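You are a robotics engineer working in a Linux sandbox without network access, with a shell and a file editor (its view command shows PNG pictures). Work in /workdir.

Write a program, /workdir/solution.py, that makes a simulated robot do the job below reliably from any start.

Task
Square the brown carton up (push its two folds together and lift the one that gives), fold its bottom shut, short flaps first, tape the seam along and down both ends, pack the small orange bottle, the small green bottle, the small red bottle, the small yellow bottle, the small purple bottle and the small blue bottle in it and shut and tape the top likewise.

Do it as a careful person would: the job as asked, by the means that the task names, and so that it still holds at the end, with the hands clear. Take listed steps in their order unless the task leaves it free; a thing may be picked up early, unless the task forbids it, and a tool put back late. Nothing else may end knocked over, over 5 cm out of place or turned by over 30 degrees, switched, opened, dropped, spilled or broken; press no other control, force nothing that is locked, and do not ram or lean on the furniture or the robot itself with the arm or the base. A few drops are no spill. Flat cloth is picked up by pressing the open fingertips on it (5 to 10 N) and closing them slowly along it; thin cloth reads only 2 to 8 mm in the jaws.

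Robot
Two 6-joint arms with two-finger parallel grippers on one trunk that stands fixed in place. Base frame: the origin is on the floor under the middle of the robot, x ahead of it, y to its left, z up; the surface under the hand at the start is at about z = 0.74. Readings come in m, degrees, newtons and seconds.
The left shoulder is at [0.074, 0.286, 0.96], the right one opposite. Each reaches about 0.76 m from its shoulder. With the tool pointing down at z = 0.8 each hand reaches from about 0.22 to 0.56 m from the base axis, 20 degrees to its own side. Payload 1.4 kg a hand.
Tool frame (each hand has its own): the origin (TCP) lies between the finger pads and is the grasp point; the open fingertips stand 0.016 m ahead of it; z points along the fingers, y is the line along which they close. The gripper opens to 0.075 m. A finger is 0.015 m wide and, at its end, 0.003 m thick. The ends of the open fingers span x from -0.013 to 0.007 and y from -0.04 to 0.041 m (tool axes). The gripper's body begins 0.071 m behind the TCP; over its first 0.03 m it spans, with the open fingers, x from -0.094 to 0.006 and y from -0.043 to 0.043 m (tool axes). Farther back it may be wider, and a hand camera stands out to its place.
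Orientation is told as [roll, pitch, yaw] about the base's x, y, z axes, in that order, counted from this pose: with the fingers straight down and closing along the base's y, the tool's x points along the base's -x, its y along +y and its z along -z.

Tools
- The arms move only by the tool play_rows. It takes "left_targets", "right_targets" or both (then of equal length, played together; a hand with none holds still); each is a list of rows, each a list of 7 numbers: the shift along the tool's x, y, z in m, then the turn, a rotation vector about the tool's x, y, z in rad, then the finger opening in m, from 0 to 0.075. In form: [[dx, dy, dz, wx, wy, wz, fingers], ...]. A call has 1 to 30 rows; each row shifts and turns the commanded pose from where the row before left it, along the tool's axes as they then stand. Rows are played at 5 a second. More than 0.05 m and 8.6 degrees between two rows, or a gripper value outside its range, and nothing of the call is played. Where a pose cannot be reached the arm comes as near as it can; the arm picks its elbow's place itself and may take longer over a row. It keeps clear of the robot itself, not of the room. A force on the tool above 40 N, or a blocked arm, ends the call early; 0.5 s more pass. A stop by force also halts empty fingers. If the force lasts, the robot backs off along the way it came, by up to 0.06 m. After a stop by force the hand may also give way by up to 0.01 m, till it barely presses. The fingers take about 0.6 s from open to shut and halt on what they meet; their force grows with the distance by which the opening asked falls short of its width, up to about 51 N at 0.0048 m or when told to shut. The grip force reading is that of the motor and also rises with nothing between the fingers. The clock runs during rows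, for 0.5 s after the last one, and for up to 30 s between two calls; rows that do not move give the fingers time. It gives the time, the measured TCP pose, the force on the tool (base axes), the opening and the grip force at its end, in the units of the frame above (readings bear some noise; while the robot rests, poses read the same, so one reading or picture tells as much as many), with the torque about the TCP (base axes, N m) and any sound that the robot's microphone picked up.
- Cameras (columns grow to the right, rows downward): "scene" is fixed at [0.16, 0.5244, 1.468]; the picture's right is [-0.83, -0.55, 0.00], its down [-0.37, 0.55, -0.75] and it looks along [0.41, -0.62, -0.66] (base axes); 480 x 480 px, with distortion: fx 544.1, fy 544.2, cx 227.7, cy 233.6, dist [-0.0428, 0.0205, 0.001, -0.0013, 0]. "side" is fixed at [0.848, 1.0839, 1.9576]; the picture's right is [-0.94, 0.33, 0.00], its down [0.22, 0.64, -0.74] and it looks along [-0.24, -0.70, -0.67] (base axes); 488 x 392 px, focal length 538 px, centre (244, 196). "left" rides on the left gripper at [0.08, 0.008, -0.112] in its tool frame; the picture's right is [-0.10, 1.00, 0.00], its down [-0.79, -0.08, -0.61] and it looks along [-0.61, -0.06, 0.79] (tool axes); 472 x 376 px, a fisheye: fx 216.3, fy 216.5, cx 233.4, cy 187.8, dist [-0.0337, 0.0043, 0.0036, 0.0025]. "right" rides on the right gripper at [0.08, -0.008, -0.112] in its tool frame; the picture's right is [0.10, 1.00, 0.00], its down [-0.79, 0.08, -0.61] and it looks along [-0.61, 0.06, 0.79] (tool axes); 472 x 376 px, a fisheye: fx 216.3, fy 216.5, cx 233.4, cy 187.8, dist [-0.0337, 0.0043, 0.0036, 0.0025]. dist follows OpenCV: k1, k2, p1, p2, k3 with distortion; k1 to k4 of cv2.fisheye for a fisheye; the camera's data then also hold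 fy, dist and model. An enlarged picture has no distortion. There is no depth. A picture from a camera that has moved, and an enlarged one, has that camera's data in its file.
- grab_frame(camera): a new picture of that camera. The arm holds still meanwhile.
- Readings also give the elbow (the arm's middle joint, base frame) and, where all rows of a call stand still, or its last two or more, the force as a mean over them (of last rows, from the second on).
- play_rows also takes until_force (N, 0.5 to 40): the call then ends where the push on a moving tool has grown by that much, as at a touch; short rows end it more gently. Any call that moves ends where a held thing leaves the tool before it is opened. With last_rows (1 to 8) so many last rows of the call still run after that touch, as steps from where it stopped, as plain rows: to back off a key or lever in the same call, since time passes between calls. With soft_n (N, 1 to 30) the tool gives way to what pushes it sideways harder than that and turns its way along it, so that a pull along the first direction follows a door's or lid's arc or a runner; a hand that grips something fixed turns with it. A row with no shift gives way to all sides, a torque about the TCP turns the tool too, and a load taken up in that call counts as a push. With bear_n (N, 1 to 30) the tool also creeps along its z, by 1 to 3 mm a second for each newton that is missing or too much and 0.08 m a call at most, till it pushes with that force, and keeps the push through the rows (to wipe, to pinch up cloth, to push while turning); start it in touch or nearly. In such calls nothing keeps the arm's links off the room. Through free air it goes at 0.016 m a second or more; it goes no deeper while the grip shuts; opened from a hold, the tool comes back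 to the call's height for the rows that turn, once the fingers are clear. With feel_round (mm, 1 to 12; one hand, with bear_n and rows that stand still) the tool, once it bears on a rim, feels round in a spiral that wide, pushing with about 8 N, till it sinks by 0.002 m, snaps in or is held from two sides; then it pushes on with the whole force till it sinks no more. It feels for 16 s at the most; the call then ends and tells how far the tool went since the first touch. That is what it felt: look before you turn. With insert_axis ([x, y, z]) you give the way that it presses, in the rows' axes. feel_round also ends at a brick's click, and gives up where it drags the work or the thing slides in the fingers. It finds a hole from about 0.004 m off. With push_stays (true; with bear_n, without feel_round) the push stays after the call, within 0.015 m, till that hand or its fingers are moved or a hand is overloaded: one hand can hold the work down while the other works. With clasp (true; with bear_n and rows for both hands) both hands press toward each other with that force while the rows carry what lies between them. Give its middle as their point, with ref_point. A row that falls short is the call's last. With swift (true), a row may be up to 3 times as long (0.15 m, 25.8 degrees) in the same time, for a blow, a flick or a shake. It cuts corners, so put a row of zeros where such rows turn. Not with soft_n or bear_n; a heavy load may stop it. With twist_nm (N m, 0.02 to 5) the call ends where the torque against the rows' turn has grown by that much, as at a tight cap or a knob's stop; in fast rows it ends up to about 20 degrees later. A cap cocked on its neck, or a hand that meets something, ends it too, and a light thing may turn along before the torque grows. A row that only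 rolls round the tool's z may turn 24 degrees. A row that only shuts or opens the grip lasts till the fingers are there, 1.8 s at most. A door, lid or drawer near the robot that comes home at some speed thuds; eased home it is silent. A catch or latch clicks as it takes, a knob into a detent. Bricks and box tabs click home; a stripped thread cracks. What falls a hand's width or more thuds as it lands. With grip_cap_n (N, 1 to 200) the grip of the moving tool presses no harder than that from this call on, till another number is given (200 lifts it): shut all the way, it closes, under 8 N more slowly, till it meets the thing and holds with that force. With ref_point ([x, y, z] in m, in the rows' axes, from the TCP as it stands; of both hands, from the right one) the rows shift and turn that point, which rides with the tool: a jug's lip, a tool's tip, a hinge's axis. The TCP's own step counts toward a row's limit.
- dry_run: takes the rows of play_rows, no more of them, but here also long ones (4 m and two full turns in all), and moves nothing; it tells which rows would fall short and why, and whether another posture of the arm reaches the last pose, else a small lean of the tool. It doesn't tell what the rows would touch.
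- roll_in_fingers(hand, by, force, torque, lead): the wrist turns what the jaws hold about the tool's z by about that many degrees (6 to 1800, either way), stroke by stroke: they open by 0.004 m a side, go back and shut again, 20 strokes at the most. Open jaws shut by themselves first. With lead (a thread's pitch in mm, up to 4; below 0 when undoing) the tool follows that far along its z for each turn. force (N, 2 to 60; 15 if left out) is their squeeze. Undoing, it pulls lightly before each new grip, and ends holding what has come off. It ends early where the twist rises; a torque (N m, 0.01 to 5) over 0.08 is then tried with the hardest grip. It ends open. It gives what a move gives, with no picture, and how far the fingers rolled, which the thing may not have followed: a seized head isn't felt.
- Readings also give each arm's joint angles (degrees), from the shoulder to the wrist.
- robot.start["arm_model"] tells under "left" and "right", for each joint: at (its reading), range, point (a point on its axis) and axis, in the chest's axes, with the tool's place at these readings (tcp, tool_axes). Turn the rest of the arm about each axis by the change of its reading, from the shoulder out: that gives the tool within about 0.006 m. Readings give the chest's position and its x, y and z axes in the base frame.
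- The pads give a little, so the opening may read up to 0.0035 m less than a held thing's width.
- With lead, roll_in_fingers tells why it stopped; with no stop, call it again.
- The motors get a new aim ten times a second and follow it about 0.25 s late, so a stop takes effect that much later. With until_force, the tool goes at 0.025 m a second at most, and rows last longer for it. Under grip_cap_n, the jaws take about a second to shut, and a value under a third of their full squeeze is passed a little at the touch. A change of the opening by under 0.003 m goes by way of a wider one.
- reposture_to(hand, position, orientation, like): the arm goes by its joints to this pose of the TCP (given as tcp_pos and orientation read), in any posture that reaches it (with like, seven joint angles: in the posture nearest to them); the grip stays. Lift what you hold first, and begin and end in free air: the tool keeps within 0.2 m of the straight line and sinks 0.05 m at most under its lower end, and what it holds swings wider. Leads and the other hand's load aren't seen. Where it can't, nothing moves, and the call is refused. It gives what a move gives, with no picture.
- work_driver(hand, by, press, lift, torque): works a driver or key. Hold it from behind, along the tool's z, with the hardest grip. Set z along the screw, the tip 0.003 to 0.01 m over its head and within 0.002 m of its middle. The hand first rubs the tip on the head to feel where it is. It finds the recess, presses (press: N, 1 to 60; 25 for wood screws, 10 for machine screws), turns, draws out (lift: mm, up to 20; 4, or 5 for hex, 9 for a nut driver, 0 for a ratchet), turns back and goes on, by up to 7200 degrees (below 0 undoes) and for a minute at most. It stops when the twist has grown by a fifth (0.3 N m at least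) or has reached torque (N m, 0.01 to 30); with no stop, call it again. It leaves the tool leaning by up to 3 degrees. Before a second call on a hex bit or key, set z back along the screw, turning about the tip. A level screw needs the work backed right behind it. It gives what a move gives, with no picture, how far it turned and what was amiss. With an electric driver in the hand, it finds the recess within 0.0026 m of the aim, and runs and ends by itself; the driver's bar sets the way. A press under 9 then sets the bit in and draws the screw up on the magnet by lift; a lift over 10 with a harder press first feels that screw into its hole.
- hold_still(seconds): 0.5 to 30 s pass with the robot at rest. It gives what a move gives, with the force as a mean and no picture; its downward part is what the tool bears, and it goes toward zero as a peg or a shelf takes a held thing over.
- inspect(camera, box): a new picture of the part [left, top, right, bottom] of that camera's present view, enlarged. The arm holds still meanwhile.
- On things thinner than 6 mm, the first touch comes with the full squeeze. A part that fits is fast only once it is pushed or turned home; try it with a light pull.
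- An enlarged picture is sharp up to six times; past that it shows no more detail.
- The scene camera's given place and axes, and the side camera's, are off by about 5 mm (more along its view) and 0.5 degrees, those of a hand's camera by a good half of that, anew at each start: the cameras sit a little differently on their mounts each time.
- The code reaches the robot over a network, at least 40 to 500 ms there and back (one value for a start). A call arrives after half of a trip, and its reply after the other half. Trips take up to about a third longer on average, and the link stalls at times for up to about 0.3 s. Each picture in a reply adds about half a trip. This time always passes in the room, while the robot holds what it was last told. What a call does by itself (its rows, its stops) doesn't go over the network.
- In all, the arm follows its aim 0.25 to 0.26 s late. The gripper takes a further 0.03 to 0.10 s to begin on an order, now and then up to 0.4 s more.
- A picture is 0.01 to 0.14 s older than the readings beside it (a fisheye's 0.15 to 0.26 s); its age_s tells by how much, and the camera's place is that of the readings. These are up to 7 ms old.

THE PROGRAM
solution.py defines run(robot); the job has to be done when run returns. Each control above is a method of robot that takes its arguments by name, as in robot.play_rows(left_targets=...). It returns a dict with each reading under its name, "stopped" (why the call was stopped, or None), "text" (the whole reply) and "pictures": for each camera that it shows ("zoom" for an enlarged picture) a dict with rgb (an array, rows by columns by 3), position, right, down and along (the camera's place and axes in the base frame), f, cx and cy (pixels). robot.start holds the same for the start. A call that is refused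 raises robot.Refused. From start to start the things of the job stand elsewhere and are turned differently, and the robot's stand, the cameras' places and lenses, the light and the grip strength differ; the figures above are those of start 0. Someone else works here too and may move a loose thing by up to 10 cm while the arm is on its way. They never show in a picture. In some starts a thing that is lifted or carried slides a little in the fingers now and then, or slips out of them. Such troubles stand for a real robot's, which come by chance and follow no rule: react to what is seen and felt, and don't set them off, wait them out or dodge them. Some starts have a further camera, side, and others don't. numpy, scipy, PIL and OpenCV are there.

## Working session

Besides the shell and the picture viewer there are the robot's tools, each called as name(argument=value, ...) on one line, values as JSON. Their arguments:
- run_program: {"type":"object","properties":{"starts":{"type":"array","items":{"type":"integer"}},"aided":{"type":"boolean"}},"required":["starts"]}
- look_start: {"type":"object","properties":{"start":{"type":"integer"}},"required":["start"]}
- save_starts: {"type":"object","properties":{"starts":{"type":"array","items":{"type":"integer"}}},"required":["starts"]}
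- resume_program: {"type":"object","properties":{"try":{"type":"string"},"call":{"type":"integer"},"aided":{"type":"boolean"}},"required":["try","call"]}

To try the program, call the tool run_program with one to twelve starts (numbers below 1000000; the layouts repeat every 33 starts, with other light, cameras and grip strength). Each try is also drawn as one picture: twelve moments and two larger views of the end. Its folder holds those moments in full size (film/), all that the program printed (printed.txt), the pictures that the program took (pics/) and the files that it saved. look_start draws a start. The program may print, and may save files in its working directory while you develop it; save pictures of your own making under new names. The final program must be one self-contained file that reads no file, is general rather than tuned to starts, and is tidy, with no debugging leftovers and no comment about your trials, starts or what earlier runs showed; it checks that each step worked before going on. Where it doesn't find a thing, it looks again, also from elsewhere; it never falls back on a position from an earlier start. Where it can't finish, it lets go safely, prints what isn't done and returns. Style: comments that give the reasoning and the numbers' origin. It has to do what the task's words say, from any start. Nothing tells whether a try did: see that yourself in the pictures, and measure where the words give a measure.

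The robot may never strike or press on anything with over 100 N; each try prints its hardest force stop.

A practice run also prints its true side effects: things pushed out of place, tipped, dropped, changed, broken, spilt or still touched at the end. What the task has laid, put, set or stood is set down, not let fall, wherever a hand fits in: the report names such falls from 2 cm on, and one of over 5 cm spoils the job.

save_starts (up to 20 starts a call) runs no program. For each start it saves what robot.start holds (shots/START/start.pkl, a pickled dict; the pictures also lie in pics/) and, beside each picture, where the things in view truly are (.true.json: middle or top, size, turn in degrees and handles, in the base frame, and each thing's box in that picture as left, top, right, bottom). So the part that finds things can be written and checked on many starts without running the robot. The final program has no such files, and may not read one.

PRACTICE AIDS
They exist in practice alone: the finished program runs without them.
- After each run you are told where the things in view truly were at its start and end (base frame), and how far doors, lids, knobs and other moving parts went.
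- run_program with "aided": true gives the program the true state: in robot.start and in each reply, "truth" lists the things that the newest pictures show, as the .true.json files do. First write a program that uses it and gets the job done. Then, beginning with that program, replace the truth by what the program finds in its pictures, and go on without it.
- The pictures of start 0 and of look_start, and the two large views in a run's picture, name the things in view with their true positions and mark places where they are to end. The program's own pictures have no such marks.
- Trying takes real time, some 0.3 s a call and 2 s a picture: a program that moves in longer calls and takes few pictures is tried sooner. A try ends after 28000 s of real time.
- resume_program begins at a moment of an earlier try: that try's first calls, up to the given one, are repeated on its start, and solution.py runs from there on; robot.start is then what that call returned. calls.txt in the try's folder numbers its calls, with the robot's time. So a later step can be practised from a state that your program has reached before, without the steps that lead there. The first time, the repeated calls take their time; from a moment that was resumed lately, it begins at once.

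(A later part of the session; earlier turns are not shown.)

```bash
cd /workdir; ls; wc -l src/*.py; ls tools; ls -d runs/* 2>/dev/null | tail -5
```

```text
__pycache__
pics
runs
shots
solution.py
src
src_053
src_056
start0
tools
v
   505 src/base.py
   119 src/dbg.py
    22 src/devrun.py
    37 src/gun.py
   556 src/job1.py
   608 src/job2.py
   365 src/see.py
  2212 total
a.py
an.py
b.py
bt.py
c.py
cal.py
cam.py
dev
ed.py
fitc.py
fl.py
folds
gaps.py
h.py
jq.py
last
lay.py
looks
mk
mm
mock.py
mont.py
o
off.py
opt.py
ov.py
pk.py
q.py
redo.py
show
sum
t.py
t2.py
tp
tr.py
trace.py
vis.py
wt.py
runs/056_start22
runs/056_start4
runs/056_start5
runs/056_start7
runs/056_start9
```

```bash
cd /workdir; cat src/base.py
```

```text
import contextlib
import re

import cv2
import numpy as np
from scipy.optimize import linear_sum_assignment
from scipy.spatial.transform import Rotation

TABLE = 0.74
HANDS = ("left", "right")
SIDE = {"left": 1.0, "right": -1.0}
OPEN = 0.075
X, Y, Z = np.eye(3)
DOWN = np.diag([-1.0, 1.0, -1.0])


def vec(*a):
    return np.array(a, float)


def unit(v):
    v = np.asarray(v, float)
    return v / np.linalg.norm(v)


def rot(axis, deg):
    return Rotation.from_rotvec(unit(axis) * np.radians(deg)).as_matrix()


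def pose(p, R=None):
    T = np.eye(4)
    T[:3, 3] = p
    if R is not None:
        T[:3, :3] = R
    return T


def inv(T):
    return pose(-T[:3, :3].T @ T[:3, 3], T[:3, :3].T)


def apply(T, P):
    return np.asarray(P, float) @ T[:3, :3].T + T[:3, 3]


def shifted(T, d):
    return pose(T[:3, 3] + d, T[:3, :3])


def turned(T, point, axis, deg):
    R = rot(axis, deg)
    return pose(point + R @ (T[:3, 3] - point), R @ T[:3, :3])


def axes(z, x=None, y=None):
    z = unit(z)
    if y is None:
        y = unit(np.cross(z, x))
        return np.column_stack([np.cross(y, z), y, z])
    x = unit(np.cross(y, z))
    return np.column_stack([x, np.cross(z, x), z])


def rotvec(R):
    return Rotation.from_matrix(R).as_rotvec()


def blend(A, B, s):
    w = rotvec(A[:3, :3].T @ B[:3, :3])
    return pose((1 - s) * A[:3, 3] + s * B[:3, 3], A[:3, :3] @ Rotation.from_rotvec(s * w).as_matrix())


def gap(A, B):
    return np.linalg.norm(A[:3, 3] - B[:3, 3]), np.degrees(np.linalg.norm(rotvec(A[:3, :3].T @ B[:3, :3])))


def wrap(deg):
    return (deg + 180.0) % 360.0 - 180.0


def level(v):
    return v * vec(1, 1, 0)


def yaw_of(T):
    return atan2d(T[1, 0], T[0, 0])


def cosd(a):
    return np.cos(np.radians(a))


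def sind(a):
    return np.sin(np.radians(a))


def atan2d(a, b):
    return np.degrees(np.arctan2(a, b))


# Arm lengths, from the joint points in robot.start["arm_model"].
UPPER, FORE, WRIST, FORE_BEND = 0.264, 0.2523, 0.074, 13.76
WRIST_TO_TCP = vec(0.044, 0.0, 0.1665)
LIMITS = np.array([[-148, 173], [-88, 118], [16, 175], [-88, 88], [2, 178], [-118, 118]], float)
TIP = vec(0.0, 0.0, 0.016)


def ik(hand, T):
    s = SIDE[hand]
    R = T[:3, :3]
    w = T[:3, 3] - R @ WRIST_TO_TCP - vec(0.06, 0.3 * s, 0.96)
    az = atan2d(w[1], w[0])
    out, nrm = vec(cosd(az), sind(az), 0), vec(-sind(az), cosd(az), 0)
    z = R[:, 2]
    elev = atan2d(z[2], z @ out)
    if elev > 90:
        elev -= 360
    side = np.degrees(np.arcsin(np.clip(z @ nrm, -1, 1)))
    r, h = w @ out - 0.02 - WRIST * cosd(elev), w[2] - WRIST * sind(elev)
    c = (r * r + h * h - UPPER ** 2 - FORE ** 2) / (2 * UPPER * FORE)
    bend = np.degrees(np.arccos(np.clip(c, -1, 1)))
    up = atan2d(h, r) + atan2d(FORE * sind(bend), UPPER + FORE * cosd(bend))
    j2, j3 = 90 - up, bend + FORE_BEND
    x0 = sind(elev) * out - cosd(elev) * Z
    roll = atan2d(np.cross(x0, R[:, 0]) @ z, x0 @ R[:, 0])
    return vec(-s * az, j2, j3 - 300 * max(c - 1, 0), 90 - j2 - j3 - elev, 90 + s * side, -s * roll)


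def fk(hand, q, points=False):
    s = SIDE[hand]
    az = -s * q[0]
    out, nrm = vec(cosd(az), sind(az), 0), vec(-sind(az), cosd(az), 0)
    def way(e):
        return cosd(e) * out + sind(e) * Z
    elev = 90 - q[1] - q[2] - q[3]
    sh = vec(0.06, 0.3 * s, 0.96) + 0.02 * out
    el = sh + UPPER * way(90 - q[1])
    wr = el + FORE * way(90 + FORE_BEND - q[1] - q[2])
    w = wr + WRIST * way(elev)
    side = s * (q[4] - 90)
    z = cosd(side) * way(elev) + sind(side) * nrm
    x0 = way(elev - 90)
    x = cosd(q[5]) * x0 - s * sind(q[5]) * np.cross(z, x0)
    R = np.column_stack([x, np.cross(z, x), z])
    T = pose(w + R @ WRIST_TO_TCP, R)
    return (T, np.array([sh, el, wr, w])) if points else T


def margin(hand, T):
    """How many degrees the joints are from their limits. A wrist near the shoulder's axis counts as a limit too."""
    q, aside = ik(hand, T), np.hypot(*(apply(T, -WRIST_TO_TCP)[:2] - (0.06, 0.3 * SIDE[hand])))
    bend = q[2] - LIMITS[2, 0]
    return min((q - LIMITS[:, 0]).min(), (LIMITS[:, 1] - q).min(), 400 * (aside - 0.12), max(bend, 0) ** 2 / 45)


# A finger as balls (x, z, radius): its straight front edge, and its back, which stops a flap along a slope of 47 degrees.
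FINGER_BALLS = [(0.0, 0.012, 0.004), (-0.002, -0.012, 0.007), (-0.005, -0.036, 0.011), (-0.008, -0.06, 0.014),
                (-0.019, -0.008, 0.007), (-0.033, -0.023, 0.009), (-0.047, -0.038, 0.011), (-0.062, -0.056, 0.013)]


def gripper(hand, opening):
    """Balls (x, y, z, radius) that cover the fingers, their racks, the motor and the camera, in the tool's axes."""
    balls = [(x, s * (opening / 2 + 0.7 * r), z, r) for x, z, r in FINGER_BALLS for s in (-1, 1)]
    balls += [(x, s * (0.045 - opening / 4), -0.085, 0.016) for x in (-0.01, -0.044, -0.078) for s in (-1, 1)]
    balls += [(-0.044, 0, z, 0.031) for z in (-0.11, -0.14, -0.17)]
    return balls + [(0.02, 0, -0.122, 0.008), (0.05, 0, -0.122, 0.008), (0.08, 0.008 * SIDE[hand], -0.112, 0.018)]


def body(hand, T, opening=0.0, held=()):
    """Balls (centres, radii) that cover the hand and the arm."""
    balls = np.array([*gripper(hand, opening), *held])
    shoulder, elbow, wrist, centre = fk(hand, ik(hand, T), True)[1]
    across = unit(np.cross(shoulder - vec(0.06, 0.3 * SIDE[hand], 0.96), Z))
    knee = elbow + 0.06 * rot(across, 90 - FORE_BEND) @ unit(wrist - elbow)
    motor = centre + 0.066 * np.cross(across, unit(centre - wrist))
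    arm = np.vstack([np.linspace(wrist, motor, 3)[1:], np.linspace(wrist, knee, 6), np.linspace(elbow, shoulder, 5)[:3]])
    return np.vstack([apply(T, balls[:, :3]), arm]), np.r_[balls[:, 3], 0.036, 0.036, np.linspace(0.036, 0.07, 6), np.full(3, 0.06)]


def tool(back, left, yaw):
    """The tool's axes when it is turned by yaw and its wrist then leans back (to the robot) and to the left."""
    return Rotation.from_rotvec(np.radians([-left, -back, 0])).as_matrix() @ rot(Z, yaw) @ DOWN


def bearing(hand, p):
    return atan2d(p[1] - 0.3 * SIDE[hand], p[0] - 0.06)


def reaching(hand, p, lean, turn=0.0):
    """The tool's axes when it leans from p toward its own shoulder, which gives it the longest reach."""
    return rot(Z, bearing(hand, p) + turn) @ tool(lean, 0, 0)


# The table, the plate that the arms stand on, the mast between them, and the side on which the table stands against a wall.
FIXED = [(pose(vec(0.7, 0, TABLE - 0.1)), vec(0.5, 1, 0.1)), (pose(vec(0, 0, 0.88)), vec(0.145, 0.45, 0.03)),
         (pose(vec(0, 0, 1.3)), vec(0.06, 0.06, 0.5)), (pose(vec(0.5, -0.7, 1)), vec(1, 0.2, 1))]


def room(balls, solids):
    """The least distance between balls and boxes (pose, half sizes)."""
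    least = 1.0
    for T, half in solids:
        d = np.abs(apply(inv(T), balls[0])) - half
        least = min(least, (np.linalg.norm(np.maximum(d, 0), axis=1) + np.minimum(d.max(1), 0) - balls[1]).min())
    return least


def apart(a, b):
    return (np.linalg.norm(a[0][:, None] - b[0], axis=2) - a[1][:, None] - b[1]).min()


def at(p, R, ref=TIP):
    """The tool pose that has the tool's point ref at p."""
    return pose(np.asarray(p, float) - R @ ref, R)


def project(cam, P):
    d = np.asarray(P, float) - cam["position"]
    x, y, z = d @ cam["right"], d @ cam["down"], d @ cam["along"]
    if cam.get("model") == "fisheye":
        r = np.maximum(np.hypot(x, y), 1e-9)
        t, k = np.arctan2(r, z), cam["dist"]
        s = t * (1 + k[0] * t ** 2 + k[1] * t ** 4 + k[2] * t ** 6 + k[3] * t ** 8) / r
        a, b = x * s, y * s
    else:
        z = np.maximum(z, 1e-3)
        a, b = x / z, y / z
        if cam.get("model") == "radial":
            k1, k2, p1, p2, k3 = cam["dist"]
            r2 = a * a + b * b
            s = 1 + k1 * r2 + k2 * r2 ** 2 + k3 * r2 ** 3
            a, b = a * s + 2 * p1 * a * b + p2 * (r2 + 2 * a * a), b * s + p1 * (r2 + 2 * b * b) + 2 * p2 * a * b
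    return np.stack([cam["f"] * a + cam["cx"], cam.get("fy", cam["f"]) * b + cam["cy"]], -1)


# Joint stiffness (N m / rad) and the lag that friction causes (degrees), from command against reading.
STIFF = vec(80, 80, 80, 10, 10, 10)
LAG = vec(0.37, 1.05, 0.95, 1.15, 0.9, 0.7)
CREEP = vec(6, 10, 8, 3, 4, 2.5)
STRIDE = vec(4.5, 4, 5, 7, 7, 7.5)
NONE = np.zeros(3)


def jacobian(hand, q, ref=TIP):
    T, (shoulder, elbow, wrist, centre) = fk(hand, q, True)
    s, p = SIDE[hand], apply(T, ref)
    across = vec(sind(s * q[0]), cosd(q[0]), 0)
    turns = np.array([-s * Z, across, across, across, s * np.cross(unit(centre - wrist), across), -s * T[:3, 2]])
    return np.cross(turns, p - np.array([vec(0.06, 0.3 * s, 0), shoulder, elbow, wrist, centre, centre])).T


class Trouble(Exception):
    """A step did not work."""


class Arms:
    def __init__(self, robot):
        self.robot = robot
        self.last = robot.start if "left_tcp_pos" in robot.start else robot.hold_still(seconds=0.5)
        self.cmd, self.goal, self.push, self.lead, self.trim = {}, {}, {}, {}, {}
        self.grip = {h: OPEN if self.width(h) > 0.07 else 0.0 for h in HANDS}
        self.things, self.heard, self.stale, self.rests = list, "", set(), {}
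        self.sag = {h: np.zeros(6) for h in HANDS}
        self.off = {h: np.zeros(6) for h in HANDS}
        self.load = {h: (0.0, NONE) for h in HANDS}
        self.point = {h: TIP for h in HANDS}
        self.held = {h: np.zeros((0, 4)) for h in HANDS}
        self.rebase(*HANDS)

    def rebase(self, *hands):
        for h in hands:
            self.cmd[h], self.goal[h] = self.reading(h), self.read(h)
            self.push[h], self.trim[h], self.lead[h] = NONE, NONE, np.zeros(6)
        self.stale.update(hands)

    def anchor(self, hand):
        """Rows are steps from the commanded pose, which is not told, and which a stop changes. This sets it to where the hand is."""
        self.stale.discard(hand)
        here, (position, orientation, joints) = self.reading(hand), (self.last[hand + k] for k in ("_tcp_pos", "_orientation", "_joint angles"))
        with contextlib.suppress(self.robot.Refused):
            self.last, self.cmd[hand] = self.robot.reposture_to(hand=hand, position=position, orientation=orientation, like=joints), here
            print("   anchored", hand, self.robot.n, np.round(gap(here, self.reading(hand)), 3), self.last["stopped"])  # DBG

    def reading(self, hand):
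        return pose(self.last[hand + "_tcp_pos"], Rotation.from_euler("xyz", self.last[hand + "_orientation"], degrees=True).as_matrix() @ DOWN)

    def read(self, hand):
        return fk(hand, ik(hand, self.reading(hand)) + self.off[hand])

    def correct(self, hand, off):
        """Takes a new estimate of how far the joints truly are from their readings; the arm stays where it is."""
        self.goal[hand] = fk(hand, ik(hand, self.goal[hand]) + off - self.off[hand])
        self.off[hand] = off

    def tip(self, hand):
        return apply(self.read(hand), self.point[hand])

    def miss(self, hand):
        return apply(self.goal[hand], self.point[hand]) - self.tip(hand)

    def width(self, hand):
        return self.last[hand + "_grip_width"]

    def force(self, hand):
        return np.array(self.last.get(hand + "_mean force", self.last[hand + "_ft_force"]))

    def command(self, hand, T, push, most=17.0):
        q = ik(hand, T)
        step = q - ik(hand, self.goal[hand])
        if np.abs(step).max() > 1e-6:
            self.lead[hand] = np.clip(step / 0.2 * CREEP, -LAG, LAG)
        self.goal[hand], self.push[hand] = T, push
        weight, middle = self.load[hand]
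        torque = jacobian(hand, q, self.point[hand]).T @ push + jacobian(hand, q, middle)[2] * weight
        aim, ahead = ik(hand, shifted(T, self.trim[hand])) - self.off[hand], self.lead[hand] + self.sag[hand] + np.degrees(torque / STIFF)
        # A tool that stays 20 degrees behind its command is taken for blocked.
        twist = gap(fk(hand, aim), fk(hand, aim + ahead))[1]
        self.twist = max(getattr(self, "twist", 0), twist)  # DBG
        return fk(hand, np.clip(aim + ahead * most / max(twist, most), *LIMITS.T))

    def parted(self, aims, least):
        """The aims, moved till they have the least gaps to the other arm and to the robot's body, and the gaps that they have."""
        for _ in range(4):
            balls = {h: body(h, aims.get(h, self.cmd[h]), self.grip[h]) for h in HANDS}
            gaps, moves = np.ones(2), {h: NONE for h in aims}
            for h in aims:
                P, radii = balls[h]
                stand = np.vstack([P.clip(T[:3, 3] - half, T[:3, 3] + half) for T, half in FIXED[1:3]]), 0.0
                for k, (Q, others) in enumerate((balls[HANDS[h == "left"]], stand)):
                    d = np.linalg.norm(P[:, None] - Q, axis=2) - radii[:, None] - others
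                    i, j = np.unravel_index(d.argmin(), d.shape)
                    gaps[k] = min(gaps[k], d[i, j])
                    moves[h] = moves[h] + unit(P[i] - Q[j] + 1e-6) * max(least[k] - d[i, j], 0) / (1 if k else len(aims))
            if (gaps > least - 0.001).all():
                break
            self.parting = np.maximum(getattr(self, "parting", 0), least - gaps)  # DBG
            aims = {h: shifted(T, moves[h]) for h, T in aims.items()}
        return aims, gaps

    def rows(self, steps, least):
        """The rows for as many steps as fit into one call, the commands at their end, the step of each row, and the least gaps."""
        rows, cmd, owners, nearest = {h + "_targets": [] for h in steps[0][0]}, dict(self.cmd), [], 1.0
        for i, (aims, openings) in enumerate(steps):
            aims, gaps = self.parted(aims, least)
            parts = 1 + int(max((gap(cmd[h], aims[h]) / vec(0.049, 8.5)).max() for h in aims))
            if parts + len(owners) > 30:
                break
            owners, nearest = owners + [i] * parts, np.minimum(nearest, gaps)
            for h in aims:
                for T in [blend(cmd[h], aims[h], (k + 1) / parts) for k in range(parts)]:
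                    D, cmd[h] = inv(cmd[h]) @ T, T
                    rows[h + "_targets"].append([float(a) for a in (*D[:3, 3], *rotvec(D[:3, :3]), openings[h])])
        return rows, cmd, owners, nearest

    def eased(self, hand, path):
        """Draws a long last row out, so that the arm does not swing past its end and stick there."""
        before, (T, opening, push) = path[-2][0] if len(path) > 1 else self.goal[hand], path[-1]
        step = np.abs(ik(hand, T) - ik(hand, before)).max()
        shares = (0.5, 0.78, 0.92, 1) if step > 2.5 else (0.55, 0.85, 1) if step > 0.8 else (1,)
        return path[:-1] + [(blend(before, T, s), opening, push) for s in shares]

    def play(self, paths, twist=17.0):
        """paths: {hand: [(pose, opening, push), ...]}, one entry a row."""
        paths, steps, done, least = {h: self.eased(h, p) for h, p in paths.items()}, [], 0, vec(-0.008, 0.002)
        for h, p in paths.items():  # DBG
            T = min((r[0] for r in p), key=lambda T: margin(h, T))  # DBG
            if margin(h, T) < -1: print("   limit", h, ik(h, T).round())  # DBG
        for i in range(max(map(len, paths.values()))):
            row = {h: path[min(i, len(path) - 1)] for h, path in paths.items()}
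            self.grip.update({h: opening for h, (_, opening, _) in row.items()})
            steps.append(({h: self.command(h, T, push, twist) for h, (T, _, push) in row.items()}, dict(self.grip)))
        if self.twist > 17: print('   twist', self.robot.n + 1, round(self.twist)); self.twist = 0  # DBG
        while done < len(steps):
            rows, cmd, owners, nearest = self.rows(steps[done:], least)
            # The robot keeps the commanded poses clear of itself, though a hand that presses never gets to its own.
            answer = self.robot.dry_run(**rows)["text"] if nearest.min() < 0.05 else ""
            met = np.array(["other arm" in answer, "robot's body" in answer]) & (least < 0.05)
            if met.any():
                least = np.where(met, np.maximum(least, nearest) + 0.006, least)
                continue
            if np.any(getattr(self, 'parting', 0)): print('   parted', self.robot.n + 1, np.round(self.parting * 1000), np.round(least * 1000)); self.parting = 0  # DBG
            self.last, self.cmd = self.robot.play_rows(**rows), cmd
            self.heard += "".join(re.findall(r"\brip\b|\bsnap\b", " ".join(re.findall("heard.*", self.last["text"]))))
            stop = self.last["stopped"]
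            if stop or "out of reach" in self.last["text"]: print("!!", self.robot.n, (stop or "")[:120], [l[:6] + l[50:] for l in self.last["text"].split("\n") if "reach" in l], nearest)  # DBG
            if stop or "out of reach" in self.last["text"]:
                self.stale.update(HANDS)
            if stop:
                # A stop takes the push off both hands. One that presses may be taken for blocked, and then goes on more gently.
                row = re.search(r"row (\d+).*blocked", stop)
                if row and twist > 13 and any(self.push[h].any() for h in paths):
                    self.cmd, done = {h: self.reading(h) for h in HANDS}, done + owners[int(row.group(1)) - 1]
                    later = {h: paths.get(h, [])[done:] or [(self.goal[h], self.grip[h], self.push[h])] for h in HANDS}
                    return self.play({h: [(*p[0][:2], s * p[0][2]) for s in (0.4, 0.7)] + p for h, p in later.items()}, twist - 2)
                self.rebase(*HANDS)
                raise Trouble(stop.split("): ")[-1].split(";")[0])
            if any(float(m) > 0.015 or float(deg) > 8 for m, deg in re.findall(r"short by ([\d.]+) m and ([\d.]+)", self.last["text"])):
                pushes = dict(self.push)
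                self.rebase(*paths)
                self.cmd.update({h: self.command(h, self.goal[h], pushes[h]) for h in paths})
                raise Trouble("a pose was out of reach")
            done += owners[-1] + 1

    def path(self, hand, goals=None, grip=None, push=NONE, speed=0.15, spin=40.0):
        T, poses, F = self.goal[hand], [], pose(self.point[hand])
        for G in [T] if goals is None else [goals] if isinstance(goals, np.ndarray) else goals:
            d, a = gap(T, G)
            n = 1 + int(max(d / (0.2 * speed), a / (0.2 * spin), 0 if poses else np.linalg.norm(push - self.push[hand]) / 3))
            poses += [blend(T @ F, G @ F, (i + 1) / n) @ inv(F) for i in range(n)]
            T = G
        pushes = np.linspace(self.push[hand], push, len(poses) + 1)[1:]
        return [(T, self.grip[hand] if grip is None else grip, f) for T, f in zip(poses, pushes)]

    def freedom(self, hand, opening):
        """A function that tells how far a pose is from the things, from the other arm and from the joints' limits."""
        other = HANDS[hand == "left"]
        # A hand that presses is commanded well beyond its true place, and the robot guards the commanded place too.
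        arm = [np.concatenate(both) for both in zip(*(body(other, T[other], self.grip[other], self.held[other]) for T in (self.goal, self.cmd)))]
        things = self.things()

        def free(T):
            balls = body(hand, T, opening, self.held[hand])
            return vec(room(balls, things), room(balls, FIXED), apart(balls, arm) - 0.01, margin(hand, T) / 250)

        return free

    def travel(self, hand, G, grip=None):
        """Goes to G through free air, by a short detour that keeps clear of the things and the other arm."""
        if hand in self.stale:
            self.anchor(hand)
        S, self.trim[hand] = self.goal[hand], NONE
        self.grip[hand] = min(self.grip[hand], OPEN if grip is None else grip)
        free = self.freedom(hand, self.grip[hand])
        ends, chance = [(T, free(T) - 0.003) for T in (S, G)], np.random.default_rng(0)
        first, last = ik(hand, S), ik(hand, G)

        def way(via):
            stops = [first, *via, last]
            return [fk(hand, q) for a, b in zip(stops, stops[1:]) for q in np.linspace(a, b, int(1.99 + np.abs((a - b) / STRIDE).max()))[1:]] or [G]

        def cost(via, bound):
            length, lack = np.linalg.norm(np.diff([first, *via, last], axis=0) / STRIDE, axis=1).sum(), 0.0
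            for T in sorted(way(via), key=lambda T: chance.random()):
                # Close to the two ends no more room is asked for than they have themselves.
                lack = max(lack, (np.min([f + 0.25 * gap(T, E)[0] for E, f in ends], axis=0).clip(max=0.025) - free(T)).max())
                if length + 5000 * lack > bound:
                    break
            return length + 5000 * lack, lack, via

        def exits(T):
            ways = [ik(hand, shifted(T, d)) for d in (NONE, -0.06 * T[:3, 2], 0.06 * Z, 0.13 * Z, 0.1 * Z - 0.06 * T[:3, 2])]
            return [(q, q - vec(outward, 0, 0, 0, 0, 0)) for outward in (0, 25, 50) for q in ways]

        best = (1e9,)
        for via in [p + q[::-1] for p in exits(S) for q in exits(G)]:
            best = min(best, cost(np.array(via), best[0]), key=lambda c: c[0])
        for n in range(600):
            if best[1] < n * 1e-5:
                break
            best = min(best, cost(best[2] + chance.normal(size=6) * STRIDE * chance.choice((0.5, 1.5, 4)) * chance.choice(2, (4, 1)), best[0]), key=lambda c: c[0])
        if best[1] > 0.004: print("   tight travel", hand, round(best[1] * 1000), [(f * 1000).round() for _, f in ends])  # DBG
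        rows = [(T, self.grip[hand], NONE) for T in way(best[2])]
        self.play({hand: rows if grip is None else self.eased(hand, rows) + [(G, grip, NONE)]})
        self.learn(hand)

    def move(self, hand, goals=None, **how):
        return self.play({hand: self.path(hand, goals, **how)})

    def both(self, left, right, pushes=(NONE, NONE), grips=(None, None), **how):
        return self.play({h: self.path(h, G, g, f, **how) for h, G, g, f in zip(HANDS, (left, right), grips, pushes)})

    def follow(self, paths, *steered, normal=NONE):
        """Plays the paths, then adds to the steered hands' aim what they have stayed short of it, except along normal."""
        self.play(paths)
        for h in steered:
            trim = self.trim[h] + 0.7 * self.miss(h)
            self.trim[h] = np.clip(trim - (trim @ normal) * normal, -0.025, 0.025)

    def fingers(self, hand, opening):
        self.play({hand: [(self.goal[hand], opening, self.push[hand])]})
        return self.width(hand)

    def ease_off(self, *hands):
        """Takes the push off where the hand is: a fingertip that is lifted while it still sticks drags the carton along."""
        for h in hands:
            self.goal[h], self.trim[h] = shifted(self.goal[h], -self.miss(h)), NONE
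        self.play({h: self.path(h) for h in hands})

    def carry(self, hand, balls=np.zeros((0, 4)), point=TIP, weight=0.0, middle=NONE):
        """Notes what the hand holds (nothing, if nothing is given), in the tool's axes."""
        self.held[hand], self.point[hand], self.load[hand] = balls, point, (weight, middle)

    def learn(self, hand):
        """After a move through free air: what the joints have stayed off their goal is their sag in this posture."""
        e = ik(hand, self.goal[hand]) - ik(hand, self.read(hand))
        self.sag[hand] = np.clip(self.sag[hand] + 0.7 * e, -3, 3)
        return e

    def settle(self, hand, within=0.002):
        for _ in range(3):
            e = self.learn(hand)
            if np.linalg.norm(self.miss(hand)) < within:
                return
            self.lead[hand] = np.where(np.abs(e) > 0.15 * vec(1, 1, 1, 2, 2, 4), np.sign(e) * LAG, 0.5 * self.lead[hand])
            self.fingers(hand, self.grip[hand])
```

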